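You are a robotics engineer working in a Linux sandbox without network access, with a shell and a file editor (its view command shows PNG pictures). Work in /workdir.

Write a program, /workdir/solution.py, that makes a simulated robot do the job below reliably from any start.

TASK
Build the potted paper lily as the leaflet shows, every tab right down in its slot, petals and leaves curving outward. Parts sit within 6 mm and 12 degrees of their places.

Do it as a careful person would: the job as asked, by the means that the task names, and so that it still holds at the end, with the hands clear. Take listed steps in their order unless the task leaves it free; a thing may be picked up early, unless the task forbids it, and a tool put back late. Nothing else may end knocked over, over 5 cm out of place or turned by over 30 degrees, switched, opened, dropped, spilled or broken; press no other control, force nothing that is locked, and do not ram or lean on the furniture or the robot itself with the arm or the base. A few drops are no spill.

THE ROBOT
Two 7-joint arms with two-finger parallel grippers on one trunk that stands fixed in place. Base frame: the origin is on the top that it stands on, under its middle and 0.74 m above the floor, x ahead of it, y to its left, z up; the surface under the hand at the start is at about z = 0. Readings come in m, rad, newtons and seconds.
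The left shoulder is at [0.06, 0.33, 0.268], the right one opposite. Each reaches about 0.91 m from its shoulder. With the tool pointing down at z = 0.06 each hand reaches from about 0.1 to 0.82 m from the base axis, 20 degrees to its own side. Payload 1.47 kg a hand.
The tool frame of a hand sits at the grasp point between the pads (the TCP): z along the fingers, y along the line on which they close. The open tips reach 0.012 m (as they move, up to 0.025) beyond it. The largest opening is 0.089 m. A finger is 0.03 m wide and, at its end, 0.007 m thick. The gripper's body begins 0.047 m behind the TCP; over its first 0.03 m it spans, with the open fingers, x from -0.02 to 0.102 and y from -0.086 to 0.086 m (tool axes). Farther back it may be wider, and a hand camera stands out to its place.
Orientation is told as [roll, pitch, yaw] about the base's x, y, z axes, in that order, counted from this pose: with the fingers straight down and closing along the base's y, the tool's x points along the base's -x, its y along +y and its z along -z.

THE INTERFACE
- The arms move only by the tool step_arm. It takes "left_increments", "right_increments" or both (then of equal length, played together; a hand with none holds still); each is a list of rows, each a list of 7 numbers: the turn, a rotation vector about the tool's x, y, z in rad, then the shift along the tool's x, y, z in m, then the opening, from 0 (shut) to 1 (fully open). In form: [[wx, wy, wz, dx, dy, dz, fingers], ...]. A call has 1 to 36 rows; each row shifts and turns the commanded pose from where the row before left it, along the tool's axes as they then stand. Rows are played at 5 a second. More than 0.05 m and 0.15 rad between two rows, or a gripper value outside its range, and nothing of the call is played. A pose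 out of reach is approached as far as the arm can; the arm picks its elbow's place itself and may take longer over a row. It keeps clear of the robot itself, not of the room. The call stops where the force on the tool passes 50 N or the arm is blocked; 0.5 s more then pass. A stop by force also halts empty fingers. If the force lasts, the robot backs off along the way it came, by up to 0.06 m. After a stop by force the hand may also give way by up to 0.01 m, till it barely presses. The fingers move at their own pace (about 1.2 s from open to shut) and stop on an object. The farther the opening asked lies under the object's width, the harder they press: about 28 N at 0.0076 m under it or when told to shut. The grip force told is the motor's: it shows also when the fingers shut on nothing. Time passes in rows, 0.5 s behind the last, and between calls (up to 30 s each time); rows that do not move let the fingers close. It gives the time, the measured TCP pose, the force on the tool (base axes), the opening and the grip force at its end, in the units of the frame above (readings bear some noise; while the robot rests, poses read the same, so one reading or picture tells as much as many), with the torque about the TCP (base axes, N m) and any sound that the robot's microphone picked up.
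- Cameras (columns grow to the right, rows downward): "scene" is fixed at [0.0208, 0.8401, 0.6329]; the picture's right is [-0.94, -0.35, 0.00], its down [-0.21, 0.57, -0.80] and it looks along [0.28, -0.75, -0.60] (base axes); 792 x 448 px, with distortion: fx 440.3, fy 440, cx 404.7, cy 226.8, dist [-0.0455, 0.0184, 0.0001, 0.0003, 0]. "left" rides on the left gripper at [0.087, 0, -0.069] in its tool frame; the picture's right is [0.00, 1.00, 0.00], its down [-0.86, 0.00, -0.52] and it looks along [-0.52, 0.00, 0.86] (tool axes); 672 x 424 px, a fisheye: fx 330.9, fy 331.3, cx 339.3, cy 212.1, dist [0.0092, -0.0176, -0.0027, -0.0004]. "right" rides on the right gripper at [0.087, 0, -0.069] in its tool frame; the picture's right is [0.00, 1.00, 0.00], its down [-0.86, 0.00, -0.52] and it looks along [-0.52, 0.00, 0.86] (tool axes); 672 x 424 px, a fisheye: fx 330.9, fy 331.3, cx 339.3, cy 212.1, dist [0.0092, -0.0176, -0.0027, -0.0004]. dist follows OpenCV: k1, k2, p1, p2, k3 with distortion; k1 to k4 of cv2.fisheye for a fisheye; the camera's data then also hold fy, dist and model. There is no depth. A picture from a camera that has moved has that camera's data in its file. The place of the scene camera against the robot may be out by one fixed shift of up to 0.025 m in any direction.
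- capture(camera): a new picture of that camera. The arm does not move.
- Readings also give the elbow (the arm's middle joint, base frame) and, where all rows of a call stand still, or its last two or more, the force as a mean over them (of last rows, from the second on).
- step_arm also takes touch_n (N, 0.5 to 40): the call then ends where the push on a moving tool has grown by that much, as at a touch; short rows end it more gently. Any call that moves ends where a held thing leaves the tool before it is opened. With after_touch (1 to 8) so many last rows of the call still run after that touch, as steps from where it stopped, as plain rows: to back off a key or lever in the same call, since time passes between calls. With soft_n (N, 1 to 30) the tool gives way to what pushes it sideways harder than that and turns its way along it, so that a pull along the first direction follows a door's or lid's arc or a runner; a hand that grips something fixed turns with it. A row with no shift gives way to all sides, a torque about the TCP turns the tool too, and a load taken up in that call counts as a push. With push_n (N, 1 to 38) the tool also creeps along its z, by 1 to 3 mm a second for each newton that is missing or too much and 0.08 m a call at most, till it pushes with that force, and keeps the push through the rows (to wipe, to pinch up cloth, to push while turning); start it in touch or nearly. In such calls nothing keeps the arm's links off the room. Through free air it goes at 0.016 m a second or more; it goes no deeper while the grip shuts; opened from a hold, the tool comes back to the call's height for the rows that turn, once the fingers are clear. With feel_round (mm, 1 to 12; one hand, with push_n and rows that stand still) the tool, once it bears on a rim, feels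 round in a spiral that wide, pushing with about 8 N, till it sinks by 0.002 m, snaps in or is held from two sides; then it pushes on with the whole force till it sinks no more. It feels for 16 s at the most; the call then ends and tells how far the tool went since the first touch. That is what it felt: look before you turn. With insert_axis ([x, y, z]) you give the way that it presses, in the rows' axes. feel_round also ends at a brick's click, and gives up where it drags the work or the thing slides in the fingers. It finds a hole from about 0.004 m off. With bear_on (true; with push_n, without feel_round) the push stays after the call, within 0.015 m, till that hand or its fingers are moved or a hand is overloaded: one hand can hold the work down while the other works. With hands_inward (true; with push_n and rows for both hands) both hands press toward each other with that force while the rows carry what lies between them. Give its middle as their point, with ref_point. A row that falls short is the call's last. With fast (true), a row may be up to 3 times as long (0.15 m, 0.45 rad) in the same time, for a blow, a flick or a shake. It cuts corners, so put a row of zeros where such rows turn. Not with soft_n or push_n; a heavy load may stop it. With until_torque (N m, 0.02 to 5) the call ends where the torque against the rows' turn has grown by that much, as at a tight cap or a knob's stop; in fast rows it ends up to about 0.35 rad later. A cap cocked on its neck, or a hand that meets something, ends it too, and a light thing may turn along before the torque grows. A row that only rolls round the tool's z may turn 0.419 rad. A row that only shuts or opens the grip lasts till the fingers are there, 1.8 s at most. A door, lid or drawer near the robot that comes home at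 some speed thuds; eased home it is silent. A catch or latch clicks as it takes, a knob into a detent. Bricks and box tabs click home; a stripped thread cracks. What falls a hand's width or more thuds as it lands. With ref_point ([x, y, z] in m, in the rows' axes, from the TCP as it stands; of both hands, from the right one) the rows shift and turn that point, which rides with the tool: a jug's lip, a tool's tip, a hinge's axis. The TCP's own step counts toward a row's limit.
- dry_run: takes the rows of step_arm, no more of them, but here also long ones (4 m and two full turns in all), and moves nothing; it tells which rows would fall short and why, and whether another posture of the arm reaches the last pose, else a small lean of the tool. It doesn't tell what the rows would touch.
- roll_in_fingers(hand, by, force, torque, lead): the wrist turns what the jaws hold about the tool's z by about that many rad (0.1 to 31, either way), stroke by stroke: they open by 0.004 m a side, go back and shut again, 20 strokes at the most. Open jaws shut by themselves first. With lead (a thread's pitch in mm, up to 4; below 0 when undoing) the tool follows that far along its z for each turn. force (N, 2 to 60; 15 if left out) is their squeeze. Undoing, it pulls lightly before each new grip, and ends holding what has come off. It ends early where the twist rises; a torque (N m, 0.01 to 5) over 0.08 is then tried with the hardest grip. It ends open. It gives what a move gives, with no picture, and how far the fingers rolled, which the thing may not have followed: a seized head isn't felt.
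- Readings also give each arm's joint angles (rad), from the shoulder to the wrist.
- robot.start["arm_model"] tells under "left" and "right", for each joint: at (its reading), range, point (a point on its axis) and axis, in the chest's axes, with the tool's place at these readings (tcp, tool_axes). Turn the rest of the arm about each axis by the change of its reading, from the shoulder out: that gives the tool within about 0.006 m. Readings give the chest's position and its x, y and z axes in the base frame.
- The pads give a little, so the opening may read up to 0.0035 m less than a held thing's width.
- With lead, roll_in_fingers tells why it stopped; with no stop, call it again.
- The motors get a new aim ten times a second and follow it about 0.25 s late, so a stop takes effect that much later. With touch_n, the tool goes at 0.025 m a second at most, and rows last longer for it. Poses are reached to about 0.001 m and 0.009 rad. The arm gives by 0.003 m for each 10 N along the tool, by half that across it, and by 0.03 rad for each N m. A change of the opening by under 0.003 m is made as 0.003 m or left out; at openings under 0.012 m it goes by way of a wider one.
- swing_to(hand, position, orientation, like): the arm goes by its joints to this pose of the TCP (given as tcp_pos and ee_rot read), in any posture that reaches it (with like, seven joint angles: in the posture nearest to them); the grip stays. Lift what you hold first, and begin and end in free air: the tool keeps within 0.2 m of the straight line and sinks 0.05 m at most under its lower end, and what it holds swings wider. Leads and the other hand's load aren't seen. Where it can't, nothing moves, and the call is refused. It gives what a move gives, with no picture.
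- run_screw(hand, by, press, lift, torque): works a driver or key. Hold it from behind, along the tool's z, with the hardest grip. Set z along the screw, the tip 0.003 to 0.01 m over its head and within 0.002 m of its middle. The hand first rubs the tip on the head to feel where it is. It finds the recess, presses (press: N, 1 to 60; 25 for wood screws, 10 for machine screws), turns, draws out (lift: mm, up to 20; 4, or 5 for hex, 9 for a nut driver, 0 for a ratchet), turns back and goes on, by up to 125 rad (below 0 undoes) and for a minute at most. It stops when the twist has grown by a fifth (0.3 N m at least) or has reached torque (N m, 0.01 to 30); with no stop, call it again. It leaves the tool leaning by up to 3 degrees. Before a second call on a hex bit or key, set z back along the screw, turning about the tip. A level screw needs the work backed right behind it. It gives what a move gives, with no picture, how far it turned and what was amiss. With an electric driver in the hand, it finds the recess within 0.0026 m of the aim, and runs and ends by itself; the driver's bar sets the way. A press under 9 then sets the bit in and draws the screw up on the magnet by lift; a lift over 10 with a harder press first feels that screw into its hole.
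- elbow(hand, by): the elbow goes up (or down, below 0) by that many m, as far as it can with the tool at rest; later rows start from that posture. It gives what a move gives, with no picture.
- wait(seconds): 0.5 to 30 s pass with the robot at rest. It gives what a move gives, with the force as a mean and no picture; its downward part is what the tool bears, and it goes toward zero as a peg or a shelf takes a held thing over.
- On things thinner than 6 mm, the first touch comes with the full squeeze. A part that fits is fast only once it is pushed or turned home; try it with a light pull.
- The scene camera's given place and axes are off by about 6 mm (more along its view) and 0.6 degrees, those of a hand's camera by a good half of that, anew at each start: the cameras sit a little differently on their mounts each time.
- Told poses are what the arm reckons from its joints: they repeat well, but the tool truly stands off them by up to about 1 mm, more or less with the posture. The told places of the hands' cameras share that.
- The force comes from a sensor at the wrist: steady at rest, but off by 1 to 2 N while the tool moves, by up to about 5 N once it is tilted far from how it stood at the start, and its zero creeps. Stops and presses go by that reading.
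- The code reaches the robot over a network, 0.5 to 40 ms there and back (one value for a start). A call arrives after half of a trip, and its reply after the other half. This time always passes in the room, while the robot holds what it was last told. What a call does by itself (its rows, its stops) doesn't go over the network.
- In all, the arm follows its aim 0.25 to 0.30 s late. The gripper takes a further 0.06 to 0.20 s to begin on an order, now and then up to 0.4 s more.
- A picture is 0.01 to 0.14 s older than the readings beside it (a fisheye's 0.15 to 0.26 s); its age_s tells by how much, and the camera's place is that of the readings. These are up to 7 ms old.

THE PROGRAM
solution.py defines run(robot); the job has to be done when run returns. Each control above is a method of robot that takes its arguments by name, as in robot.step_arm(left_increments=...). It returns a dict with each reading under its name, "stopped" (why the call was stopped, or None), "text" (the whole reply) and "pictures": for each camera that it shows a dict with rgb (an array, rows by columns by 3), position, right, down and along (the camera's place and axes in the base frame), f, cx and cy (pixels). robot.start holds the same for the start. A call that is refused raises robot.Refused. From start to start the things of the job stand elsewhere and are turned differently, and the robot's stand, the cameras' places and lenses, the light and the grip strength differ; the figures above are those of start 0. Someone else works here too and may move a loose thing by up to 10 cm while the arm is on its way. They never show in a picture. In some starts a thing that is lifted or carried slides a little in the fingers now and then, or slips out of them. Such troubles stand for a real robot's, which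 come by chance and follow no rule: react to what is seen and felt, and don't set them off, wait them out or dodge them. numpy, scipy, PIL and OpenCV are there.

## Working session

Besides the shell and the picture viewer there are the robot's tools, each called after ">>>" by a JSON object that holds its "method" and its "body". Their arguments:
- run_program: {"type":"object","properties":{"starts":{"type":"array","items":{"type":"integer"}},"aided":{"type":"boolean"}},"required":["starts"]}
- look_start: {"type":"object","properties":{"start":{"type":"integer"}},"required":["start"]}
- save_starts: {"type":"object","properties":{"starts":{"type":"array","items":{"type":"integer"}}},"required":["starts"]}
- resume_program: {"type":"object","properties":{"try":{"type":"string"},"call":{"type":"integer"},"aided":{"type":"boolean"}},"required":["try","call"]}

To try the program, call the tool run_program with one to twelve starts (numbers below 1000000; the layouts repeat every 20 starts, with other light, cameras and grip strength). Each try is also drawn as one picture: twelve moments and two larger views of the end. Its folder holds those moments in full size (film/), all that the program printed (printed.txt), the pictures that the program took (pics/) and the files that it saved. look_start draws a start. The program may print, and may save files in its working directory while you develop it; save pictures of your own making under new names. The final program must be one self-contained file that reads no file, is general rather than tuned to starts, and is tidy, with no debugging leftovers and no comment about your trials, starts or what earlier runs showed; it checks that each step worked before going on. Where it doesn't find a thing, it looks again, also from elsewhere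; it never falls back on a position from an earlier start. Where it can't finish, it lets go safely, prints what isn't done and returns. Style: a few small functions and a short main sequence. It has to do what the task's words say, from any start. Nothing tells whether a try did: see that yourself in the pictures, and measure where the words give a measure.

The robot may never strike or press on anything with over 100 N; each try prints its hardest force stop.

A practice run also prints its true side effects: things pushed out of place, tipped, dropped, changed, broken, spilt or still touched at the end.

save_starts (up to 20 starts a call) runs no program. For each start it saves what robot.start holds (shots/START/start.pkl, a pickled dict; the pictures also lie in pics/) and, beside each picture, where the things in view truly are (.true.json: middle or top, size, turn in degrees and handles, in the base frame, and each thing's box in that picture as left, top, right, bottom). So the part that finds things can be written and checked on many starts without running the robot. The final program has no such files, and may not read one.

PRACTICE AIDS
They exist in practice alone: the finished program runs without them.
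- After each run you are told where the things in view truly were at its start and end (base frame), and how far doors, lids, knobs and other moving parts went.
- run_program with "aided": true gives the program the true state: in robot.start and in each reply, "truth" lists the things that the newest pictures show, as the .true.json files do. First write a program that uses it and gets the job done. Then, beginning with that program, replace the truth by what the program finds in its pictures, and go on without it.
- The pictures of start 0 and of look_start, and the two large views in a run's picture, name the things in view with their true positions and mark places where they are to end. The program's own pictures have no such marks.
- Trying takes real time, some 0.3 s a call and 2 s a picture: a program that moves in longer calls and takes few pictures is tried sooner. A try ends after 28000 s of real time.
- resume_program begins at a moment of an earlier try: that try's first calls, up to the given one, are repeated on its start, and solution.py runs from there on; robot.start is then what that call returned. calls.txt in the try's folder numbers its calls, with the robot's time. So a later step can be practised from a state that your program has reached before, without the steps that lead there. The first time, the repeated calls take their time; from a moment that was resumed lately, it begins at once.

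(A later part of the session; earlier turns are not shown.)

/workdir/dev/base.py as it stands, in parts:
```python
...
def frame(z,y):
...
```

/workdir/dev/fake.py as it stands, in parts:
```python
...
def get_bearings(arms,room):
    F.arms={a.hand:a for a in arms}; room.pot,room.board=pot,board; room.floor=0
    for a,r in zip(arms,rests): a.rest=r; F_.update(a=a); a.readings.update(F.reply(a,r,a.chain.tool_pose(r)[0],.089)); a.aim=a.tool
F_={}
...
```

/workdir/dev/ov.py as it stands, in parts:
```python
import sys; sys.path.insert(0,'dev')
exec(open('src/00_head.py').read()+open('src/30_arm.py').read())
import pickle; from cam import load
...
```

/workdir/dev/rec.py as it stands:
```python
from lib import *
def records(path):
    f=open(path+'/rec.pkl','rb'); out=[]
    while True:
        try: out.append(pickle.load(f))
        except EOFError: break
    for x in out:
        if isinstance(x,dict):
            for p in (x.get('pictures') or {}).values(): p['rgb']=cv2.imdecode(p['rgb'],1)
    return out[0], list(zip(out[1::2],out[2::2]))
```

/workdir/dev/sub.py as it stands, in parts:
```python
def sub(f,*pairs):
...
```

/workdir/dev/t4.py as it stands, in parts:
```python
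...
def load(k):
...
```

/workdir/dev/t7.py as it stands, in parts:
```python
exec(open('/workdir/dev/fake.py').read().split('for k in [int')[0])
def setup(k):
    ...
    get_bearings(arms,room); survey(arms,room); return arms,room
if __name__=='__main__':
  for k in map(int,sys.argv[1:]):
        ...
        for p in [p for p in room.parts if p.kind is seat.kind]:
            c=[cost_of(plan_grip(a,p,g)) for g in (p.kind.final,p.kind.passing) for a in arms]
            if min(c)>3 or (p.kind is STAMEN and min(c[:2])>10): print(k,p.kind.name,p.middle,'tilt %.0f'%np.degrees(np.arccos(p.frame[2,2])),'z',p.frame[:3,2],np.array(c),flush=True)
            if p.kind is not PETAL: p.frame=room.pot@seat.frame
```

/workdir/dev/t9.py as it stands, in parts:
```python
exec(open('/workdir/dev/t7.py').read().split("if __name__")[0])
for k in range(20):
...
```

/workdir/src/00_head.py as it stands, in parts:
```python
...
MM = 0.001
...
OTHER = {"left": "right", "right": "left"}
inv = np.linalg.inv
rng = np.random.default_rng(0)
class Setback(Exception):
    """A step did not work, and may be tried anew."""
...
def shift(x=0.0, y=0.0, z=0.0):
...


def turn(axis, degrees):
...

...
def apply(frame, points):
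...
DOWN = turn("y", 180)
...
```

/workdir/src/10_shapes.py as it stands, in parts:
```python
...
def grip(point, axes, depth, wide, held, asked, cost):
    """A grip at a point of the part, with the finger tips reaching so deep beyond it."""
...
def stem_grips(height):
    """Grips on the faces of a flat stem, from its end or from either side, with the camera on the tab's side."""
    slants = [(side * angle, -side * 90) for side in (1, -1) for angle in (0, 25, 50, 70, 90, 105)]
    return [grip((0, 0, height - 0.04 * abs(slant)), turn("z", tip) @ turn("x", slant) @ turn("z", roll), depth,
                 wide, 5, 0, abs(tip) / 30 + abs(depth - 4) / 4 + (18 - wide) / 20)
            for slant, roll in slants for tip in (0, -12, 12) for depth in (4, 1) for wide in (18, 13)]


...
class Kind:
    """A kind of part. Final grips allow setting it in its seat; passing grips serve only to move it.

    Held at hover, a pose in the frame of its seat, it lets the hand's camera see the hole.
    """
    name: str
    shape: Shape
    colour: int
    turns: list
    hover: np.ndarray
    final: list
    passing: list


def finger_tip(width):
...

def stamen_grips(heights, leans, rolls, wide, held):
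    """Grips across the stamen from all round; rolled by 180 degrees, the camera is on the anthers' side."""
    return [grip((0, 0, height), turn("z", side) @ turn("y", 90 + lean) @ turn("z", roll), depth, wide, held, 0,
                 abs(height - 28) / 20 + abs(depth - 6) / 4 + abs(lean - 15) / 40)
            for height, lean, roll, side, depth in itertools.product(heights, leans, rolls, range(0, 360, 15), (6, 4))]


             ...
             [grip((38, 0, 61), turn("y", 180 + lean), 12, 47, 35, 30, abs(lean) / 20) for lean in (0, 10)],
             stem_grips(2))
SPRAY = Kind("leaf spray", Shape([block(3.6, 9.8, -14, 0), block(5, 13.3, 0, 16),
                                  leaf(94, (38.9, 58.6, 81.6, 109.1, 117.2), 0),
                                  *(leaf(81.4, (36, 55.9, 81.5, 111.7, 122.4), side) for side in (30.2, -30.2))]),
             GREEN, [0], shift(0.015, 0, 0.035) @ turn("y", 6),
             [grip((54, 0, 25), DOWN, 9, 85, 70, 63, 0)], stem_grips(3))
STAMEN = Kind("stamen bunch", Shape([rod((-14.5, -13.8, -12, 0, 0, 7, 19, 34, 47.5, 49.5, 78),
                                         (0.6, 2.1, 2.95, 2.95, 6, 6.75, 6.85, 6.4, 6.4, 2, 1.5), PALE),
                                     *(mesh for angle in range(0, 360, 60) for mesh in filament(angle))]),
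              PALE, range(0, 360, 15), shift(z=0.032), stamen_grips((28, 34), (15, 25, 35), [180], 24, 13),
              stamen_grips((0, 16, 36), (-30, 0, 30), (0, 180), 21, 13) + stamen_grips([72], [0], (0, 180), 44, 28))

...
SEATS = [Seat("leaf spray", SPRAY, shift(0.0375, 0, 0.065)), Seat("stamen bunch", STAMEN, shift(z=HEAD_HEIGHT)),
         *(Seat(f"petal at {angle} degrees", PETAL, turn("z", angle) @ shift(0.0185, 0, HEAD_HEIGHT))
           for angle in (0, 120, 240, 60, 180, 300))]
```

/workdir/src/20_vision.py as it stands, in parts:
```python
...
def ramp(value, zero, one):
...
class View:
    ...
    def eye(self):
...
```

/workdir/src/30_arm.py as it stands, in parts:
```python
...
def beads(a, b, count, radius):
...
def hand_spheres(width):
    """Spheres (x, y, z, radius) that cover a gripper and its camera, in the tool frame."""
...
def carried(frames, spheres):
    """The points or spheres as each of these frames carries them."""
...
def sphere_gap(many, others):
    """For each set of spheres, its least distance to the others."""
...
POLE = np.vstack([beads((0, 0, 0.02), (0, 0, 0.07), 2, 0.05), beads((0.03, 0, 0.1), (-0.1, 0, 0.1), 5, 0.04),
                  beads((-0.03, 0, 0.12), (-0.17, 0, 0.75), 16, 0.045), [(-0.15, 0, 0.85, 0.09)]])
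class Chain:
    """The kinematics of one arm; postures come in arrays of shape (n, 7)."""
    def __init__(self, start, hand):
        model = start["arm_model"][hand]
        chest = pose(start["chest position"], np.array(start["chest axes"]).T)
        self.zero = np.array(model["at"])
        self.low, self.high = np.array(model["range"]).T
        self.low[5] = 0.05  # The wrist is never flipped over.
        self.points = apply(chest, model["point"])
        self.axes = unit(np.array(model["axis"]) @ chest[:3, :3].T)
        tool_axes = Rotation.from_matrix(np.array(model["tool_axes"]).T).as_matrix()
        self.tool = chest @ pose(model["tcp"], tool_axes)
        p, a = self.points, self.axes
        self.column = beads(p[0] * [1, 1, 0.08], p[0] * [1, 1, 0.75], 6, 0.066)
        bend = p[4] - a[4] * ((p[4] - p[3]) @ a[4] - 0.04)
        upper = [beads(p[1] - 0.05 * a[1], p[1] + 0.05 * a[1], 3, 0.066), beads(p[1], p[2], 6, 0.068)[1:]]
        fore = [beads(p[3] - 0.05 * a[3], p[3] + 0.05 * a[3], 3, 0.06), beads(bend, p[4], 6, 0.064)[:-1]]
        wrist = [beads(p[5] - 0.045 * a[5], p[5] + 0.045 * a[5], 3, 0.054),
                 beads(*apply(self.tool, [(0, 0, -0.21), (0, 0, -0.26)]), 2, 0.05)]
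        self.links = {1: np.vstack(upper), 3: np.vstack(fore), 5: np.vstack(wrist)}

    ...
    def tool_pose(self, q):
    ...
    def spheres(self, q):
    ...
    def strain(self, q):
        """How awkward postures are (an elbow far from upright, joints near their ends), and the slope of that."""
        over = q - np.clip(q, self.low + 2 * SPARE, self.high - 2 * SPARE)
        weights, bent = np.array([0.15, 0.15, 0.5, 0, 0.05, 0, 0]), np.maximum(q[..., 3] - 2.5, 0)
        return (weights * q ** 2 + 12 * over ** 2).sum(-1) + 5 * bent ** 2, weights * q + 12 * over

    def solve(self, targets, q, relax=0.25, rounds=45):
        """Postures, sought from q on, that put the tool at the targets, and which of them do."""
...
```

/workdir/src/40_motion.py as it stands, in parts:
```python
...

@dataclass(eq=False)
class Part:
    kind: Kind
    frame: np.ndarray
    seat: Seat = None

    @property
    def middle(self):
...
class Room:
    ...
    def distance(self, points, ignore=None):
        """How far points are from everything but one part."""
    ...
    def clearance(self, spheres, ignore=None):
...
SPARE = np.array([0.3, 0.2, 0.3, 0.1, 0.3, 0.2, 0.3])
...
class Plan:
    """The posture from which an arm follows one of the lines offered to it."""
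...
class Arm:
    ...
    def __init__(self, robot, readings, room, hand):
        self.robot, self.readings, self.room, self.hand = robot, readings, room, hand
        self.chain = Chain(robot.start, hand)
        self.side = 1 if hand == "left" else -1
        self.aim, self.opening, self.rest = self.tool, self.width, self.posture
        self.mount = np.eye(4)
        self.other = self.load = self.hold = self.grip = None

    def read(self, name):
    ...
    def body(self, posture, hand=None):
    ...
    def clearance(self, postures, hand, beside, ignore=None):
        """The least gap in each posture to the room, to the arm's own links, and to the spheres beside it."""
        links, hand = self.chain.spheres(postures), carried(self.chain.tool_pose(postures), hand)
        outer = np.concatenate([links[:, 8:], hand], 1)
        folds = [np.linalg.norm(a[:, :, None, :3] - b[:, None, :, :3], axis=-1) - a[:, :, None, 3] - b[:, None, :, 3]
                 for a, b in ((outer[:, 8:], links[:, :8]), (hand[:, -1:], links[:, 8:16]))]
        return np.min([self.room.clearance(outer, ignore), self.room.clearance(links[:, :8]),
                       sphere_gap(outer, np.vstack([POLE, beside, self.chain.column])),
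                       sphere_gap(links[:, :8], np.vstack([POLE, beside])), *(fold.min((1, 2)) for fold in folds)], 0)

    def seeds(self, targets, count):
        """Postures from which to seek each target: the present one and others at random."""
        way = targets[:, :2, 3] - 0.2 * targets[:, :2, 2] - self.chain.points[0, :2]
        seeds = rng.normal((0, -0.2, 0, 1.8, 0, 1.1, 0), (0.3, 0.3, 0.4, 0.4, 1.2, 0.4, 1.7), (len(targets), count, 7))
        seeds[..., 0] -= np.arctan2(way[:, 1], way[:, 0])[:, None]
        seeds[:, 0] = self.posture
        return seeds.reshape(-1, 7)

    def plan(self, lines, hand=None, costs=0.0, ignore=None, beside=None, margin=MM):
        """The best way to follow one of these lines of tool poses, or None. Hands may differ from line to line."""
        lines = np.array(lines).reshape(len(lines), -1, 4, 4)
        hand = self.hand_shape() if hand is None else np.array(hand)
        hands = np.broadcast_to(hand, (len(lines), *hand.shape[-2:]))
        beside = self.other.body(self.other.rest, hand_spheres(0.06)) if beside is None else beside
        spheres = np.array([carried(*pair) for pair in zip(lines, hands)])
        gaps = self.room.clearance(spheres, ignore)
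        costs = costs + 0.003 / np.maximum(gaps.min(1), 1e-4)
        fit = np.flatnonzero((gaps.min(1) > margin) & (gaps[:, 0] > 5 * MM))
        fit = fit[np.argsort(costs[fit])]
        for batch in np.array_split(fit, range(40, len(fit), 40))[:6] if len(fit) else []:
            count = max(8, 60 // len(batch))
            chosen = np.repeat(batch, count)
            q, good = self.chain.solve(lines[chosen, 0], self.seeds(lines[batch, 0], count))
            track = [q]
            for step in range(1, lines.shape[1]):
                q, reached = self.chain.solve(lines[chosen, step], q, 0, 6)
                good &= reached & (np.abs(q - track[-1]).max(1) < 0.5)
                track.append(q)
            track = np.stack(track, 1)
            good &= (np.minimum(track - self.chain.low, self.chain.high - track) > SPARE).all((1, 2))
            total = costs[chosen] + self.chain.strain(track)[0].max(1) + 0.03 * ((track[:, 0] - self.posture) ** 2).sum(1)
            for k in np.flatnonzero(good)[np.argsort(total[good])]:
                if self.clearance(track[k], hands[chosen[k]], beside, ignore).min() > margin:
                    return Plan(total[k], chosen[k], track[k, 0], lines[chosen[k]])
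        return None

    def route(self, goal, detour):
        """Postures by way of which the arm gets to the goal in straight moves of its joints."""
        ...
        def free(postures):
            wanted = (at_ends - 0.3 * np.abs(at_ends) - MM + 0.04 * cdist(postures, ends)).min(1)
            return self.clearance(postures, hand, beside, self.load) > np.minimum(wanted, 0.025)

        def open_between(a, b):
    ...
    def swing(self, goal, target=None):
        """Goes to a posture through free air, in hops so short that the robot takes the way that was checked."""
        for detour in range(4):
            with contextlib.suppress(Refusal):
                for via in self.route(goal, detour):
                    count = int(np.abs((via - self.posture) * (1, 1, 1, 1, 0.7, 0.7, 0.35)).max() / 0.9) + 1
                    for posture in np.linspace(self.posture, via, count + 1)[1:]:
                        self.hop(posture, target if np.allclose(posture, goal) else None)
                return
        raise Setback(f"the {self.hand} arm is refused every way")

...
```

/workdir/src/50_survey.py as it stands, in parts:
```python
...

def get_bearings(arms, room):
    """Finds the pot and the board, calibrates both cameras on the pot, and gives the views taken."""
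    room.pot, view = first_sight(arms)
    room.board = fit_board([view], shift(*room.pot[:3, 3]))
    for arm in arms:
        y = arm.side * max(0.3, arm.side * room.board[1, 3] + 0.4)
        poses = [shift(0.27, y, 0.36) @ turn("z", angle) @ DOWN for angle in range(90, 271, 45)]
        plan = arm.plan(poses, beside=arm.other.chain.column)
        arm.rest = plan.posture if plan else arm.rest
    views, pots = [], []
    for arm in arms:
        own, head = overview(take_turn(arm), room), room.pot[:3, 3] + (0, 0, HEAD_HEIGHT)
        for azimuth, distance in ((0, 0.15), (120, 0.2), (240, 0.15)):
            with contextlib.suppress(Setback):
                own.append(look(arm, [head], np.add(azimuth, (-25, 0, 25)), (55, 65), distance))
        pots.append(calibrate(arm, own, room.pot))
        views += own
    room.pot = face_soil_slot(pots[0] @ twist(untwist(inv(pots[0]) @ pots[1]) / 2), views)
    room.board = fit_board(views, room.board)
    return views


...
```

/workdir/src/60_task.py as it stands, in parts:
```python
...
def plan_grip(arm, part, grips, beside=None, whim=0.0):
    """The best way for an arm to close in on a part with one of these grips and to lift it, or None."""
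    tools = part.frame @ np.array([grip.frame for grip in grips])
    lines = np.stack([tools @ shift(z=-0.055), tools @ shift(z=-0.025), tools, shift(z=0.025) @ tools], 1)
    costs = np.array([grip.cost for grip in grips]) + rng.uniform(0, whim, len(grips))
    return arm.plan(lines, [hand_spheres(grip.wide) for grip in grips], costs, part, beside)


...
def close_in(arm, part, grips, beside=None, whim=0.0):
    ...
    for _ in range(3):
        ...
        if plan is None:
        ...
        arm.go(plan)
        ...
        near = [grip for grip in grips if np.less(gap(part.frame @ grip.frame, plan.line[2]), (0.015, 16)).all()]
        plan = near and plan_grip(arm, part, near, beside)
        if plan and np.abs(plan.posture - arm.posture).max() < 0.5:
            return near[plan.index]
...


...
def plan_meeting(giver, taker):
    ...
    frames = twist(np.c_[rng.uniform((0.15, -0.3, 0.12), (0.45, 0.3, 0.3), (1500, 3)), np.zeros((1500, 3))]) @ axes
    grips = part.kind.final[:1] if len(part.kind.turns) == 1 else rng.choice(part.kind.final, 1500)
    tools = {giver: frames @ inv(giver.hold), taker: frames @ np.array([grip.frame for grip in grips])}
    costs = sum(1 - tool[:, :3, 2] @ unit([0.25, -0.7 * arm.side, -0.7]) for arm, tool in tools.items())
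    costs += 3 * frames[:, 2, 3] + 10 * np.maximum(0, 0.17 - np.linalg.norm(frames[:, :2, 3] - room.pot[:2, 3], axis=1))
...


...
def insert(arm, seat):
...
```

```bash
cd /workdir/dev && cat lib.py | head -20; cat > t10.py <<'E'
from rec import *
import glob
for d in glob.glob('../runs/009*'):
    s,R=records(d); rd=dict(s)
    for (name,kw),r in R:
        if isinstance(r,str):
            h=kw['hand']; c=Chain(s,h); q0=np.array(rd[h+'_joint angles']); q1=np.array(kw['like'])
            print(d,h,'\n',q0,'\n',q1); Q=np.linspace(q0,q1,6); T=c.tool_pose(Q); print(T[:,:3,3].round(3)); print('z',T[:,:3,2].round(2)[[0,-1]]); print('other',rd[OTHER[h]+'_tcp_pos'],rd[OTHER[h]+'_joint angles'])
        else: rd.update(r)
print(s['arm_model']['right'])
E
python3 t10.py
```

```text
import sys,glob,pickle,os,json,time; sys.path.insert(0,'/workdir/dev')
for f in sorted(glob.glob('/workdir/src/*.py')): exec(compile(open(f).read(),f,'exec'))
np.set_printoptions(precision=3,suppress=True,linewidth=170)
def sheet(T,cols,out):
    T=list(T)
    while len(T)%cols: T.append(0*T[0])
    cv2.imwrite(out,np.vstack([np.hstack(T[i:i+cols]) for i in range(0,len(T),cols)]))
def tile(view,shape,frame,size=320,gam=.7,marks=()):
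    p=view.outline(shape,frame)[1]
    if len(p)<2: return np.zeros((size,size,3),np.uint8)
    q=np.vstack([p]+[np.atleast_2d(m) for m in marks])
    m=(q.min(0)+q.max(0))/2; z=size/((q.max(0)-q.min(0)).max()+20); A=np.array([[z,0,size/2-z*m[0]],[0,z,size/2-z*m[1]]])
    im=cv2.warpAffine((255*(view.image[:,:,::-1]/255.)**gam).astype(np.uint8),A,(size,size),flags=cv2.INTER_CUBIC)
    for u in p*z+A[:,2]: cv2.circle(im,tuple(np.round(u).astype(int)),1,(255,255,0),-1)
    for m in marks:
        for u in np.atleast_2d(m)*z+A[:,2]: cv2.circle(im,tuple(np.round(u).astype(int)),1,(255,0,255),-1)
    return im
CAL0=np.load('/workdir/dev/cal0.npy')
def old(f):
    d=pickle.load(open('/workdir/runs/'+f+'.pkl','rb')); h,p=list(d['pictures'].items())[0]
../runs/009_start0 right 
 [-0.068 -0.932  0.077  2.812 -1.522 -0.321 -0.873] 
 [-0.311 -0.793  0.214  2.755 -2.474 -1.225 -0.08 ]
[[ 0.412 -0.18   0.388]
 [ 0.383 -0.155  0.356]
 [ 0.345 -0.143  0.318]
 [ 0.299 -0.146  0.281]
 [ 0.247 -0.164  0.251]
 [ 0.192 -0.193  0.235]]
z [[ 0.91  0.28 -0.29]
 [ 0.09  0.44 -0.89]]
other [0.1716, -0.1053, 0.1365] [0.822, -0.091, 0.333, 2.611, 1.765, 0.613, 0.929]
../runs/009_start0 right 
 [-0.44   0.627  2.255  2.59   2.286 -0.869 -1.986] 
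 [-0.209  0.374  1.453  2.234  1.913  0.35  -0.514]
[[ 0.114 -0.043  0.166]
 [ 0.116  0.023  0.158]
 [ 0.13   0.087  0.161]
 [ 0.156  0.143  0.175]
 [ 0.189  0.189  0.201]
 [ 0.225  0.221  0.237]]
z [[ 0.06  0.3  -0.95]
 [-0.2   0.91 -0.37]]
other [0.2699, 0.4734, 0.36] [-0.328, -0.768, -0.162, 2.288, -0.113, 1.613, 0.332]
../runs/009_start0 right 
 [-0.154  0.527  1.684  2.121  1.67  -0.305 -2.059] 
 [ 0.059  0.397  1.189  1.891  1.252  0.162 -2.182]
[[0.246 0.219 0.276]
 [0.269 0.238 0.286]
 [0.291 0.253 0.297]
 [0.312 0.265 0.31 ]
 [0.331 0.273 0.323]
 [0.349 0.277 0.336]]
z [[ 0.04  0.83 -0.56]
 [-0.01  0.91 -0.41]]
other [0.27, 0.4733, 0.36] [-0.328, -0.768, -0.161, 2.288, -0.113, 1.613, 0.333]
../runs/009_start0 right 
 [-0.154  0.527  1.684  2.121  1.67  -0.305 -2.059] 
 [-0.089 -0.188  0.853  2.24   0.844  0.69  -1.82 ]
[[0.246 0.219 0.276]
 [0.281 0.223 0.264]
 [0.313 0.212 0.256]
 [0.342 0.184 0.253]
 [0.368 0.139 0.255]
 [0.388 0.079 0.264]]
z [[ 0.04  0.83 -0.56]
 [ 0.07  0.57 -0.82]]
other [0.27, 0.4733, 0.36] [-0.328, -0.768, -0.161, 2.288, -0.113, 1.613, 0.333]
{'at': [0.50527, 0.14085, 0.19443, 1.63398, -0.02775, 1.36973, -2.43805], 'range': [[-3.05433, 3.05433], [-2.02458, 2.05949], [-3.05433, 3.05433], [-0.05236, 3.15905], [-3.05433, 3.05433], [-1.65806, 3.10669], [-3.05433, 3.05433]], 'point': [[0.06, -0.33, 0.0], [0.06, -0.33, 0.0], [0.096, -0.3101, 0.2901], [0.1357, -0.2765, 0.2829], [0.4049, -0.0511, 0.2903], [0.4049, -0.0511, 0.2903], [0.4628, -0.002, 0.1933]], 'axis': [[0.0, 0.0, 1.0], [-0.484, 0.8751, 0.0], [0.1229, 0.068, 0.9901], [-0.6423, 0.766, 0.0271], [0.7473, 0.6337, -0.2001], [-0.6468, 0.7627, 0.0], [-0.0002, -0.0002, -1.0]], 'slides': [False, False, False, False, False, False, False], 'tcp': [0.4628, -0.002, 0.0435], 'tool_axes': [[-1.0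, 0.0001, 0.0002], [0.0001, 1.0, -0.0002], [-0.0002, -0.0002, -1.0]]}
```

```bash
cd /workdir && cat dev/sub.py && python3 - <<'E'
import sys; sys.path.insert(0,'dev')
from sub import sub
sub('src/10_shapes.py',
'''    """Grips on the faces of a flat stem, from its end or from either side, with the camera on the tab's side."""
    slants = [(side * angle, -side * 90) for side in (1, -1) for angle in (0, 25, 50, 70, 90, 105)]
    return [grip((0, 0, height - 0.04 * abs(slant)), turn("z", tip) @ turn("x", slant) @ turn("z", roll), depth,
                 wide, 5, 0, abs(tip) / 30 + abs(depth - 4) / 4 + (18 - wide) / 20)
            for slant, roll in slants for tip in (0, -12, 12) for depth in (4, 1) for wide in (18, 13)]
''',
'''    """Grips on the faces of a flat stem, from its end or from either side; the camera is best on the tab's side."""
    ways = itertools.product(range(-105, 106, 15), (90, -90), (0, -12, 12), (4, 1), (18, 13))
    return [grip((0, 0, height - 0.04 * abs(slant)), turn("z", tip) @ turn("x", slant) @ turn("z", roll), depth,
                 wide, 5, 0, abs(tip) / 30 + (4 - depth) / 4 + (18 - wide) / 20 + 0.5 * (slant * roll > 0))
            for slant, roll, tip, depth, wide in ways]
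''',
'''def stamen_grips(heights, leans, rolls, wide, held):
    """Grips across the stamen from all round; rolled by 180 degrees, the camera is on the anthers' side."""
    return [grip((0, 0, height), turn("z", side) @ turn("y", 90 + lean) @ turn("z", roll), depth, wide, held, 0,
                 abs(height - 28) / 20 + abs(depth - 6) / 4 + abs(lean - 15) / 40)
            for height, lean, roll, side, depth in itertools.product(heights, leans, rolls, range(0, 360, 15), (6, 4))]
''',
'''def stamen_grips():
    """Grips across the stamen from all round; rolled by 180 degrees, the camera is on the anthers' side."""
    ways = itertools.product((15, 0, 30), (180, 0), range(0, 360, 15), (5, 2), (24, 18))
    return [grip((0, 0, 28), turn("z", side) @ turn("y", 90 + lean) @ turn("z", roll), depth, wide, 13, 0,
                 abs(lean - 15) / 40 + (180 - roll) / 120 + (5 - depth) / 3 + (24 - wide) / 12)
            for lean, roll, side, depth, wide in ways]
''',
'''shift(z=0.032), stamen_grips((28, 34), (15, 25, 35), [180], 24, 13),
              stamen_grips((0, 16, 36), (-30, 0, 30), (0, 180), 21, 13) + stamen_grips([72], [0], (0, 180), 44, 28))''',
'''shift(z=0.032), stamen_grips(), [])''')
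sub('src/30_arm.py',
'''        self.low[5] = 0.05  # The wrist is never flipped over.
''','',
'''        """How awkward postures are (an elbow far from upright, joints near their ends), and the slope of that."""
        over = q - np.clip(q, self.low + 2 * SPARE, self.high - 2 * SPARE)
        weights, bent = np.array([0.15, 0.15, 0.5, 0, 0.05, 0, 0]), np.maximum(q[..., 3] - 2.5, 0)
        return (weights * q ** 2 + 12 * over ** 2).sum(-1) + 5 * bent ** 2, weights * q + 12 * over
''',
'''        """How awkward postures are (a leaning elbow, a flipped wrist, joints near their ends), and the slope of that."""
        over = q - np.clip(q, self.low + 2 * SPARE, self.high - 2 * SPARE)
        weights = np.array([0.15, 0.15, 0.5, 0, 0.05, 0, 0])
        folded = 5 * np.maximum(q[..., 3] - 2.5, 0) ** 2 + 3 * ramp(q[..., 5], 0.5, 0.1)
        return (weights * q ** 2 + 12 * over ** 2).sum(-1) + folded, weights * q + 12 * over
''')
sub('src/40_motion.py',
'''        seeds[..., 0] -= np.arctan2''','''        seeds[:, 1::4, 3:6] += (0.9, np.pi, -1.6)
        seeds[..., 0] -= np.arctan2''',
'''        for batch in np.array_split(fit, range(40, len(fit), 40))[:6] if len(fit) else []:
            count''','''        best = None
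        for batch in np.array_split(fit, range(40, len(fit), 40))[:6] if len(fit) else []:
            if best and best.cost < costs[batch[0]] + 2.5:
                break
            count''',
'''                if self.clearance(track[k], hands[chosen[k]], beside, ignore).min() > margin:
                    return Plan(total[k], chosen[k], track[k, 0], lines[chosen[k]])
        return None
''','''                if best and best.cost < total[k]:
                    break
                if self.clearance(track[k], hands[chosen[k]], beside, ignore).min() > margin:
                    best = Plan(total[k], chosen[k], track[k, 0], lines[chosen[k]])
        return best
''')
sub('src/60_task.py',
'''    tools = part.frame @ np.array([grip.frame for grip in grips])
    lines = np.stack([tools @ shift(z=-0.055)''','''    if not grips:
        return None
    tools = part.frame @ np.array([grip.frame for grip in grips])
    lines = np.stack([tools @ shift(z=-0.055)''',
'''    grips = part.kind.final[:1] if len(part.kind.turns) == 1 else rng.choice(part.kind.final, 1500)
    tools = {giver: frames @ inv(giver.hold), taker: frames @ np.array([grip.frame for grip in grips])}
''','''    tools = {giver: frames @ inv(giver.hold), taker: frames @ part.kind.final[0].frame}
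''',
'''        plan = near and plan_grip(arm, part, near, beside)
''','''        plan = plan_grip(arm, part, near, beside)
''')
E
export OMP_NUM_THREADS=1; (timeout 550 python3 dev/t7.py 0 1 2 3 4 5 6 7 8 9 > /tmp/a.txt 2>&1 &  timeout 550 python3 dev/t7.py 10 11 12 13 14 15 16 17 18 19 > /tmp/b.txt 2>&1; wait); cat /tmp/a.txt /tmp/b.txt
```

```text
def sub(f,*pairs):
    f='/workdir/'+f; s=open(f).read()
    for a,b in zip(pairs[::2],pairs[1::2]):
        assert s.count(a)==1,(f,a,s.count(a)); s=s.replace(a,b)
    open(f,'w').write(s)
0 petal [ 0.13 -0.22  0.01] tilt 78 z [-0.05 -0.98  0.2 ] [1000.   1000.      3.      4.31]
1 petal [ 0.16 -0.45  0.01] tilt 77 z [-0.62 -0.75  0.22] [1000.   1000.   1000.     10.47]
2 stamen bunch [0.32 0.13 0.02] tilt 85 z [-0.08  0.99  0.08] [1000 1000 1000 1000]
2 petal [0.25 0.31 0.02] tilt 77 z [ 0.97 -0.    0.23] [1000.   1000.      7.35 1000.  ]
3 petal [0.21 0.25 0.02] tilt 69 z [0.94 0.04 0.35] [1000 1000 1000 1000]
4 petal [ 0.27 -0.47  0.02] tilt 86 z [ 0.98 -0.19  0.07] [1000.   1000.   1000.      3.68]
4 petal [ 0.13 -0.24  0.02] tilt 84 z [-0.05 -0.99  0.11] [1000 1000 1000 1000]
4 petal [0.08 0.18 0.01] tilt 77 z [-0.04 -0.97  0.23] [1000 1000 1000 1000]
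5 petal [ 0.17 -0.15  0.01] tilt 80 z [ 0.23 -0.96  0.17] [1000.   1000.      3.38    7.94]
6 petal [ 0.18 -0.08  0.02] tilt 85 z [ 0.59 -0.8   0.09] [1000.   1000.      3.06    4.49]
6 petal [0.23 0.47 0.01] tilt 77 z [-0.95  0.22  0.23] [1000. 1000.    4. 1000.]
7 stamen bunch [0.5  0.07 0.02] tilt 90 z [ 1.    0.02 -0.  ] [   3.97    3.76 1000.   1000.  ]
7 petal [ 0.18 -0.38  0.02] tilt 83 z [ 0.07 -0.99  0.12] [1000 1000 1000 1000]
9 petal [ 0.29 -0.31  0.01] tilt 68 z [-0.88  0.28  0.38] [1000 1000 1000 1000]
10 petal [0.22 0.43 0.01] tilt 79 z [-0.92 -0.33  0.2 ] [1000 1000 1000 1000]
11 petal [ 0.19 -0.31  0.01] tilt 77 z [-0.47 -0.85  0.22] [1000 1000 1000 1000]
11 petal [0.18 0.05 0.01] tilt 82 z [-0.01 -0.99  0.14] [1000 1000 1000 1000]
12 petal [0.17 0.24 0.02] tilt 84 z [-0.93 -0.35  0.11] [1000.   1000.      9.68    4.04]
12 petal [0.09 0.46 0.01] tilt 78 z [-0.95 -0.25  0.2 ] [1000.   1000.      7.13 1000.  ]
13 stamen bunch [0.48 0.05 0.02] tilt 85 z [ 0.79 -0.61  0.08] [   3.03    3.27 1000.   1000.  ]
13 petal [ 0.18 -0.29  0.02] tilt 84 z [ 0.47 -0.88  0.11] [1000 1000 1000 1000]
13 petal [0.21 0.2  0.02] tilt 67 z [0.17 0.91 0.39] [1000 1000 1000 1000]
14 stamen bunch [0.41 0.   0.02] tilt 83 z [-0.99 -0.01  0.12] [   3.73    3.71 1000.   1000.  ]
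14 petal [0.04 0.16 0.01] tilt 74 z [-0.51 -0.82  0.27] [1000 1000 1000 1000]
15 petal [ 0.06 -0.47  0.01] tilt 76 z [-0.25 -0.94  0.24] [1000 1000 1000 1000]
16 stamen bunch [ 0.41 -0.14  0.02] tilt 83 z [-0.98 -0.13  0.12] [1000 1000 1000 1000]
16 petal [ 0.23 -0.43  0.02] tilt 85 z [-0.36 -0.93  0.09] [1000.   1000.   1000.      8.18]
17 petal [0.28 0.33 0.01] tilt 76 z [-0.64  0.73  0.24] [1000.   1000.      3.99    4.54]
18 petal [ 0.13 -0.5   0.01] tilt 75 z [-0.41 -0.87  0.26] [1000.   1000.   1000.      7.64]
18 petal [0.2  0.22 0.01] tilt 75 z [-0.94 -0.22  0.26] [1000.   1000.      5.73    3.05]
19 petal [0.22 0.29 0.01] tilt 78 z [-0.85 -0.48  0.21] [1000 1000 1000 1000]
```

```bash
cd /workdir && cat > dev/t8.py <<'E'
exec(open('/workdir/dev/t7.py').read().split("if __name__")[0])
def terms(self,postures,hand,beside,ignore):
    links, hand = self.chain.spheres(postures), carried(self.chain.tool_pose(postures), hand)
    outer = np.concatenate([links[:, 8:], hand], 1)
    folds = [np.linalg.norm(a[:, :, None, :3] - b[:, None, :, :3], axis=-1) - a[:, :, None, 3] - b[:, None, :, 3] for a, b in ((outer[:, 8:], links[:, :8]), (hand[:, -1:], links[:, 8:16]))]
    return dict(room=self.room.clearance(outer, ignore),pole=sphere_gap(outer,POLE),beside=sphere_gap(outer,beside),col=sphere_gap(outer,self.chain.column),upole=sphere_gap(links[:, :8], np.vstack([POLE, beside])),fold=folds[0].min((1,2)),cam=folds[1].min((1,2)))
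def why(arms,room,p,grips):
    tools=p.frame@np.array([g.frame for g in grips]); hands=np.array([hand_spheres(g.wide) for g in grips])
    lines = np.stack([tools @ shift(z=-0.055), tools @ shift(z=-0.025), tools, shift(z=0.025) @ tools], 1)
    S=np.array([carried(t,h) for t,h in zip(lines,hands)]); D=room.distance(S[...,:3],p)-S[...,3]; gaps=D.min((1,2)); b=gaps.argmax()
    txt='tab %s ok %d best %.1f at %s'%((p.frame[:3,3]*1000).round(),(gaps>MM).sum(),gaps[b]*1000,(S[b].reshape(-1,4)[D[b].argmin(),:3]*1000).round())
    fit=np.flatnonzero(gaps>MM)
    if len(fit):
        fit=rng.permutation(fit)[:60]
        for a in arms:
            ch=np.repeat(fit,12); q,ok=a.chain.solve(lines[ch,0],a.seeds(lines[fit,0],12)); tr=[q]
            for s in (1,2,3):
                q,r=a.chain.solve(lines[ch,s],q,0,6); ok&=r; tr.append(q)
            tr=np.stack(tr,1); m=np.minimum(tr-a.chain.low,a.chain.high-tr).min(1); lim=(m>SPARE).all(1); sel=np.flatnonzero(ok&lim)[:80]
            txt+='\n      %s ik %d lim %d (by joint %s)'%(a.hand,ok.sum(),(ok&lim).sum(),(m[ok]<SPARE).sum(0))
            T=[{k:v.min() for k,v in terms(a,tr[i],hands[ch[i]],a.other.body(a.other.rest,hand_spheres(.06)),p).items()} for i in sel]
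            if T:
                i=np.argmax([min(t.values()) for t in T]); txt+=' best %s q %s'%({k:round(v*1000) for k,v in T[i].items() if v<.01},tr[sel[i],2].round(1))
    return txt
for arg in sys.argv[1:]:
    k,x,y=map(float,arg.split(',')); arms,room=setup(int(k)); p=min(room.parts,key=lambda p:np.linalg.norm(p.middle[:2]-(x,y)))
    for q in room.parts:
        if q.kind is SPRAY: q.frame=room.pot@SEATS[0].frame
    print(arg,p.kind.name,why(arms,room,p,p.kind.final if p.kind is STAMEN else p.kind.passing))
E
export OMP_NUM_THREADS=1; python3 dev/t8.py 2,.32,.13 3,.21,.25 4,.13,-.24 4,.08,.18 7,.18,-.38 9,.29,-.31 10,.22,.43 11,.19,-.31 11,.18,.05 13,.18,-.29 13,.21,.2 14,.04,.16 15,.06,-.47 16,.41,-.14 19,.22,.29
```

```text
2,.32,.13 stamen bunch tab [325.  85.  16.] ok 0 best 0.1 at [308. 127.   9.]
3,.21,.25 petal tab [168. 219.   9.] ok 16 best 5.3 at [151. 232.   5.]
      left ik 121 lim 22 (by joint [ 0  1  0 98  1  0  3]) best {'room': 5, 'fold': -6} q [ 1.5 -0.2 -0.4  2.9  2.7 -0.4 -1.5]
      right ik 179 lim 79 (by joint [ 0 43  0 51  0 50  0]) best {'room': 2, 'beside': -33} q [ 1.2  0.6  0.3  1.8 -0.4  0.8  1.6]
4,.13,-.24 petal tab [ 109. -199.    8.] ok 20 best 4.6 at [ 123. -184.    5.]
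      left ik 218 lim 157 (by joint [ 0  0  0  1  0  0 60]) best {'room': 2, 'beside': -5} q [ 0.9  0.5  0.6  2.1 -0.9  0.7 -2.6]
      right ik 206 lim 20 (by joint [ 36  62   0 147   3  66  26]) best {'room': 5, 'fold': 1} q [-0.4 -0.5  1.4  2.9 -2.4 -0.6  1.9]
4,.08,.18 petal tab [ 54. 227.   7.] ok 16 best 5.0 at [ 40. 215.   5.]
      left ik 82 lim 10 (by joint [ 4 28  0 57 23 28  0]) best {'room': 2, 'col': -14, 'fold': -37} q [ 0.2 -0.2  0.7  3.  -2.6 -0.5  1.9]
      right ik 178 lim 63 (by joint [ 0 32  0 53  0 46 31]) best {'room': 3, 'beside': -45} q [-2.7 -1.7 -1.5  1.8 -1.6  1.6 -2.4]
7,.18,-.38 petal tab [ 146. -335.   10.] ok 40 best 5.9 at [ 132. -320.    6.]
      left ik 381 lim 255 (by joint [  0   2   0   4   0   0 125]) best {'room': 4, 'beside': -44} q [ 1.2  0.9  0.3  1.4 -0.   0.8 -0.1]
      right ik 308 lim 7 (by joint [ 20  75   0 269  49  76   9]) best {'room': 4, 'col': -21, 'fold': -37} q [ 1.3 -0.7 -1.3  3.   2.4 -0.7 -0.7]
9,.29,-.31 petal tab [ 336. -303.    9.] ok 0 best -0.5 at [ 346. -320.   -1.]
10,.22,.43 petal tab [251. 467.   4.] ok 0 best 0.2 at [234. 476.   0.]
11,.19,-.31 petal tab [ 191. -263.    9.] ok 0 best 0.0 at [ 207. -255.   11.]
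11,.18,.05 petal tab [152.  91.   5.] ok 0 best 0.6 at [165.  78.   1.]
13,.18,-.29 petal tab [ 142. -266.    7.] ok 14 best 3.0 at [ 146. -246.    3.]
      left ik 141 lim 133 (by joint [0 0 0 0 0 0 8]) best {'room': 2, 'beside': -19} q [ 0.9  0.9  0.7  1.4 -0.5  1.1 -2.6]
      right ik 98 lim 27 (by joint [ 2 50  0 70  5 17  7]) best {'room': 2, 'col': -16, 'fold': -29} q [-0.5 -0.2  0.5  3.  -2.7 -0.5 -2.5]
13,.21,.2 petal tab [222. 149.  16.] ok 0 best -0.2 at [209. 139.  12.]
14,.04,.16 petal tab [ 43. 207.   6.] ok 8 best 3.2 at [ 40. 229.   3.]
      left ik 60 lim 7 (by joint [ 6  0  0 41  9  0  0]) best {'room': 1, 'fold': -21} q [ 0.2 -0.1  1.   2.9 -2.6 -0.5  1.7]
      right ik 96 lim 29 (by joint [ 1 22  0 33  0 25 11]) best {'room': 1, 'beside': -27} q [1.3 0.5 0.2 2.  0.1 0.6 0.5]
15,.06,-.47 petal tab [  44. -424.    7.] ok 10 best 3.7 at [  28. -433.    4.]
      left ik 0 lim 0 (by joint [0 0 0 0 0 0 0])
      right ik 74 lim 3 (by joint [ 6 27  0 47  4 28 11]) best {'room': 1, 'col': -9, 'fold': -33} q [ 0.7 -0.2 -1.5  3.   2.5 -0.6 -1.4]
16,.41,-.14 stamen bunch tab [ 450. -137.   15.] ok 0 best -1.4 at [ 435. -125.    8.]
19,.22,.29 petal tab [242. 338.   5.] ok 4 best 1.5 at [237. 320.   2.]
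      left ik 48 lim 2 (by joint [ 0  0  0 35 11  0  2]) best {'room': 2} q [-1.6 -0.4  1.4  2.8 -2.4 -0.5 -0.4]
      right ik 35 lim 17 (by joint [0 9 0 7 0 0 6]) best {'room': 1, 'beside': -51} q [ 1.2  1.   0.2  1.2 -0.2  0.9 -2.2]
```

```bash
cd /workdir && python3 - <<'E'
import sys; sys.path.insert(0,'dev')
from sub import sub
sub('src/10_shapes.py',
'''@dataclass(eq=False)
class Kind:
    """A kind of part. Final grips allow setting it in its seat; passing grips serve only to move it.

    Held at hover, a pose in the frame of its seat, it lets the hand's camera see the hole.
    """''','''def blade_grips(x, z, slope, cost):
    """Grips on the faces of a blade, over either edge."""
    ways = itertools.product((-120, -105, -90, -75, -60, 60, 75, 90, 105, 120), (90, -90), (0, -12, 12), (8, 2))
    return [grip((x, 0, z), turn("y", slope) @ turn("z", tip) @ turn("x", slant) @ turn("z", roll), depth, 26, 5, 0,
                 cost + abs(tip) / 30 + (8 - depth) / 8 + abs(abs(slant) - 90) / 60)
            for slant, roll, tip, depth in ways]


@dataclass(eq=False)
class Kind:
    """A kind of part, with its grips: final ones allow setting it in its seat, passing ones leave room for the other
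    hand's final grip, and makeshift ones serve only to lay it elsewhere.

    Held at hover, a pose in the frame of its seat, it lets the hand's camera see the hole.
    """''',
'''    passing: list
''','''    passing: list
    makeshift: list
''',
'''             stem_grips(2))''','''             stem_grips(2) + blade_grips(5, 29, 26, 2), blade_grips(24, 53, 55, 0) + blade_grips(46, 63, 78, 0))''',
'''stem_grips(3))''','''stem_grips(3), [])''',
'''def stamen_grips():
    """Grips across the stamen from all round; rolled by 180 degrees, the camera is on the anthers' side."""
    ways = itertools.product((15, 0, 30), (180, 0), range(0, 360, 15), (5, 2), (24, 18))
    return [grip((0, 0, 28), turn("z", side) @ turn("y", 90 + lean) @ turn("z", roll), depth, wide, 13, 0,
                 abs(lean - 15) / 40 + (180 - roll) / 120 + (5 - depth) / 3 + (24 - wide) / 12)
            for lean, roll, side, depth, wide in ways]
''','''def stamen_grips(height, leans, held):
    """Grips across the stamen from all round; rolled by 180 degrees, the camera is on the anthers' side."""
    ways = itertools.product(leans, (180, 0), range(0, 360, 15), (5, 2), (11, 5))
    return [grip((0, 0, height), turn("z", side) @ turn("y", 90 + lean) @ turn("z", roll), depth, held + spare, held,
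                 held - 13, abs(lean - leans[0]) / 40 + (180 - roll) / 120 + (5 - depth) / 3 + (11 - spare) / 12)
            for lean, roll, side, depth, spare in ways]
''',
'''stamen_grips(), [])''','''stamen_grips(28, (15, 0, 30), 13), [],
              stamen_grips(4, (0, -20, 20), 13) + stamen_grips(70, (0, -20, 20), 30))''')
sub('src/30_arm.py',
'''        self.column = beads(p[0] * [1, 1, 0.08], p[0] * [1, 1, 0.75], 6, 0.066)
''','''        self.column = np.vstack([[*p[0, :2], 0, 0.068], beads(p[0] * [1, 1, 0.12], p[0] * [1, 1, 0.75], 8, 0.053)])
''',
'''        upper = [beads(p[1] - 0.05 * a[1], p[1] + 0.05 * a[1], 3, 0.066), beads(p[1], p[2], 6, 0.068)[1:]]
        fore = [beads(p[3] - 0.05 * a[3], p[3] + 0.05 * a[3], 3, 0.06), beads(bend, p[4], 6, 0.064)[:-1]]
        wrist = [beads(p[5] - 0.045 * a[5], p[5] + 0.045 * a[5], 3, 0.054),
                 beads(*apply(self.tool, [(0, 0, -0.21), (0, 0, -0.26)]), 2, 0.05)]
''','''        upper = [beads(p[1] - 0.05 * a[1], p[1] + 0.05 * a[1], 3, 0.056), beads(p[1], p[2], 6, 0.058)[1:]]
        fore = [beads(p[3] - 0.05 * a[3], p[3] + 0.05 * a[3], 3, 0.052), beads(bend, p[4], 6, 0.054)[:-1]]
        wrist = [beads(p[5] - 0.045 * a[5], p[5] + 0.045 * a[5], 3, 0.046),
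                 beads(*apply(self.tool, [(0, 0, -0.21), (0, 0, -0.26)]), 2, 0.044)]
''')
sub('src/40_motion.py',
'''        """The least gap in each posture to the room, to the arm's own links, and to the spheres beside it."""
''','''        """The least gaps in each posture: to the room, and to the robot's body with the spheres beside it."""
''',
'''        return np.min([self.room.clearance(outer, ignore), self.room.clearance(links[:, :8]),
                       sphere_gap(outer, np.vstack([POLE, beside, self.chain.column])),
                       sphere_gap(links[:, :8], np.vstack([POLE, beside])), *(fold.min((1, 2)) for fold in folds)], 0)
''','''        to_room = np.minimum(self.room.clearance(hand, ignore), self.room.clearance(links) - 0.012)
        to_body = np.min([sphere_gap(outer, np.vstack([POLE, beside, self.chain.column])),
                          sphere_gap(links[:, :8], np.vstack([POLE, beside])), *(fold.min((1, 2)) for fold in folds)], 0)
        return np.c_[to_room, to_body]
''',
'''            for k in np.flatnonzero(good)[np.argsort(total[good])]:
                if best and best.cost < total[k]:
                    break
                if self.clearance(track[k], hands[chosen[k]], beside, ignore).min() > margin:
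                    best = Plan(total[k], chosen[k], track[k, 0], lines[chosen[k]])
''','''            total += 8 * (cdist(track[:, 0], self.refused) < 0.5).sum(1)
            for k in np.flatnonzero(good)[np.argsort(total[good])][:60]:
                if best and best.cost < total[k]:
                    break
                gaps = self.clearance(track[k], hands[chosen[k]], beside, ignore).min(0)
                cost = total[k] + 6 * ramp(gaps[1], 0.03, 0)
                if (gaps > (margin, 3 * MM)).all() and (best is None or cost < best.cost):
                    best = Plan(cost, chosen[k], track[k, 0], lines[chosen[k]])
''',
'''        self.mount = np.eye(4)
''','''        self.mount, self.refused = np.eye(4), np.zeros((0, 7))
''',
'''            wanted = (at_ends - 0.3 * np.abs(at_ends) - MM + 0.04 * cdist(postures, ends)).min(1)
            return self.clearance(postures, hand, beside, self.load) > np.minimum(wanted, 0.025)
''','''            wanted = (at_ends - 0.3 * np.abs(at_ends) - MM + 0.04 * cdist(postures, ends)[..., None]).min(1)
            return (self.clearance(postures, hand, beside, self.load) > np.minimum(wanted, (0.025, 0.04))).all(1)
''',
'''        raise Setback(f"the {self.hand} arm is refused every way")''','''        self.refused = np.vstack([self.refused, goal])
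        raise Setback(f"the {self.hand} arm is refused every way")''')
sub('src/50_survey.py',
'''def get_bearings(arms, room):''','''def find_rest(arm):
    """A posture in which the arm is as far out of the other's way as the room allows."""
    places = list(itertools.product((0.62, 0.54, 0.46, 0.38), range(90, 271, 45)))
    poses = [shift(0.24, arm.side * y, 0.38) @ turn("z", angle) @ DOWN for y, angle in places]
    plan = arm.plan(poses, costs=-20 * np.array(places)[:, 0], beside=arm.other.chain.column, margin=0.03)
    return plan.posture if plan else arm.rest


def get_bearings(arms, room):''',
'''        y = arm.side * max(0.3, arm.side * room.board[1, 3] + 0.4)
        poses = [shift(0.27, y, 0.36) @ turn("z", angle) @ DOWN for angle in range(90, 271, 45)]
        plan = arm.plan(poses, beside=arm.other.chain.column)
        arm.rest = plan.posture if plan else arm.rest
''','''        arm.rest = find_rest(arm)
''')
sub('dev/fake.py','''    for a,r in zip(arms,rests): a.rest=r;''','''    for a in arms: r=a.rest=find_rest(a);''')
sub('dev/t7.py','''(p.kind.final,p.kind.passing) for a''','''(p.kind.final,p.kind.passing,p.kind.makeshift) for a''','''if min(c)>3 or''','''if min(c[:4])>6 or''')
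E
export OMP_NUM_THREADS=1; (timeout 550 python3 dev/t7.py 0 1 2 3 4 5 6 7 8 9 > /tmp/a.txt 2>&1 &  timeout 550 python3 dev/t7.py 10 11 12 13 14 15 16 17 18 19 > /tmp/b.txt 2>&1; wait); cat /tmp/a.txt /tmp/b.txt
```

```text
1 petal [ 0.16 -0.45  0.01] tilt 77 z [-0.62 -0.75  0.22] [1000.   1000.   1000.      7.37 1000.      2.93]
2 stamen bunch [0.32 0.13 0.02] tilt 85 z [-0.08  0.99  0.08] [1000.   1000.   1000.   1000.      1.64    0.85]
3 petal [0.21 0.25 0.02] tilt 69 z [0.94 0.04 0.35] [1000.   1000.      9.08    7.88    7.06    3.89]
4 petal [0.08 0.18 0.01] tilt 77 z [-0.04 -0.97  0.23] [1000.   1000.      6.66 1000.      3.76    2.28]
7 petal [ 0.18 -0.38  0.02] tilt 83 z [ 0.07 -0.99  0.12] [1000.   1000.   1000.     13.94 1000.      3.45]
13 petal [ 0.18 -0.29  0.02] tilt 84 z [ 0.47 -0.88  0.11] [1000.   1000.   1000.     16.11    2.3     3.54]
13 petal [0.21 0.2  0.02] tilt 67 z [0.17 0.91 0.39] [1000.   1000.      9.64   13.16    3.9     5.21]
14 petal [0.04 0.16 0.01] tilt 74 z [-0.51 -0.82  0.27] [1000.   1000.      8.53    9.63    3.6     2.42]
15 petal [ 0.06 -0.47  0.01] tilt 76 z [-0.25 -0.94  0.24] [1000.   1000.   1000.      9.76 1000.      3.3 ]
16 stamen bunch [ 0.41 -0.14  0.02] tilt 83 z [-0.98 -0.13  0.12] [1000 1000 1000 1000 1000 1000]
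```

```bash
cd /workdir && cat > dev/t11.py <<'E'
exec(open('/workdir/dev/t7.py').read().split("if __name__")[0])
arms,room=setup(16); p=[p for p in room.parts if p.kind is STAMEN][0]
print(room.board[:3,3],room.pot[:3,3],p.frame)
for q in room.parts:
    if q.kind is SPRAY: print(q.frame[:3,3]); q.frame=room.pot@SEATS[0].frame
for G in (STAMEN.final,STAMEN.makeshift):
  for g in G:
    t=p.frame@g.frame
    if t[2,2]<-.93 and g.wide-g.held<.006:
        S=carried(t,hand_spheres(g.wide)); D=room.distance(S[:,:3],p)-S[:,3]
        print(t[:3,2],t[:3,0],'%.1f'%(D.min()*1000),(S[D.argmin()]*1000).round())
E
python3 dev/t11.py | awk 'NR<7 || NR%3==0'; python3 -c "
import json;d=json.load(open('shots/16/pics/000_scene.true.json'));print([ (t['name'],t.get('centre') or t.get('middle')) for t in (d if isinstance(d,list) else d['things'])])"
```

```text
[ 0.32 -0.02  0.  ] [ 0.32 -0.03  0.  ] [[-0.01  0.18 -0.98  0.45]
 [-0.65 -0.75 -0.13 -0.14]
 [-0.76  0.64  0.12  0.01]
 [ 0.    0.    0.    1.  ]]
[ 0.41 -0.18  0.02]
[ 0.1   0.35 -0.93] [-0.99 -0.04 -0.13] -8.6 [ 321. -178.   98.   22.]
[ 0.13  0.1  -0.99] [-0.98 -0.11 -0.14] -3.3 [ 412. -155.   22.    4.]
[ 0.1   0.35 -0.93] [0.99 0.04 0.13] -4.6 [ 411. -156.   22.    4.]
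[ 0.13  0.1  -0.99] [0.98 0.11 0.14] -3.3 [ 412. -155.   22.    4.]
[-0.16  0.32 -0.93] [-0.98 -0.13  0.12] -3.9 [ 425. -155.   23.    4.]
[-0.13  0.07 -0.99] [-0.98 -0.13  0.12] -3.0 [ 410. -158.   16.    0.]
[-0.16  0.32 -0.93] [ 0.98  0.13 -0.12] -3.9 [ 425. -155.   23.    4.]
[-0.13  0.07 -0.99] [ 0.98  0.13 -0.12] -3.0 [ 410. -158.   16.    0.]
[-0.16  0.32 -0.93] [-0.98 -0.13  0.12] -5.8 [ 462. -149.    3.    0.]
[-0.13  0.07 -0.99] [-0.98 -0.13  0.12] 0.9 [ 463. -151.   10.    0.]
[-0.16  0.32 -0.93] [ 0.98  0.13 -0.12] -5.8 [ 462. -149.    3.    0.]
[-0.13  0.07 -0.99] [ 0.98  0.13 -0.12] 0.9 [ 463. -151.   10.    0.]
[ 0.22  0.11 -0.97] [-0.97 -0.1  -0.23] -3.5 [ 435. -154.    5.    0.]
[ 0.25 -0.13 -0.96] [-0.96 -0.19 -0.22] -5.9 [ 333. -141.   92.   22.]
[ 0.25 -0.13 -0.96] [0.96 0.19 0.22] -4.8 [ 431. -125.    4.    0.]
[-0.16  0.32 -0.93] [-0.98 -0.13  0.12] -8.1 [ 395. -165.   16.    4.]
[-0.09 -0.19 -0.98] [-0.98 -0.13  0.12] -4.3 [ 398. -162.   20.    0.]
[-0.16  0.32 -0.93] [ 0.98  0.13 -0.12] -8.1 [ 395. -165.   16.    4.]
[-0.09 -0.19 -0.98] [ 0.98  0.13 -0.12] -4.3 [ 398. -162.   20.    0.]
[ 0.22  0.11 -0.97] [-0.97 -0.1  -0.23] -2.4 [ 389. -166.   24.    4.]
[ 0.22  0.11 -0.97] [0.97 0.1  0.23] -4.9 [ 395. -165.   23.    4.]
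[ 0.25 -0.13 -0.96] [0.96 0.19 0.22] -15.0 [ 354. -101.  104.   23.]
[('leaf spray', [0.41, -0.216, 0.035]), ('stamen bunch', [0.414, -0.141, 0.019]), ('lily petal', [0.3, 0.135, 0.048]), ('lily petal', [0.3, 0.205, 0.048]), ('lily petal', [0.3, 0.275, 0.048]), ('lily petal', [0.3, -0.185, 0.048]), ('lily petal', [0.109, -0.157, 0.008]), ('lily petal', [0.249, -0.423, 0.014]), ('lily pot', [0.315, -0.025, 0.065]), ('lily leaflet', [0.631, -0.008, 0.133]), ('lily project board', [0.36, -0.025, 0.012])]
```

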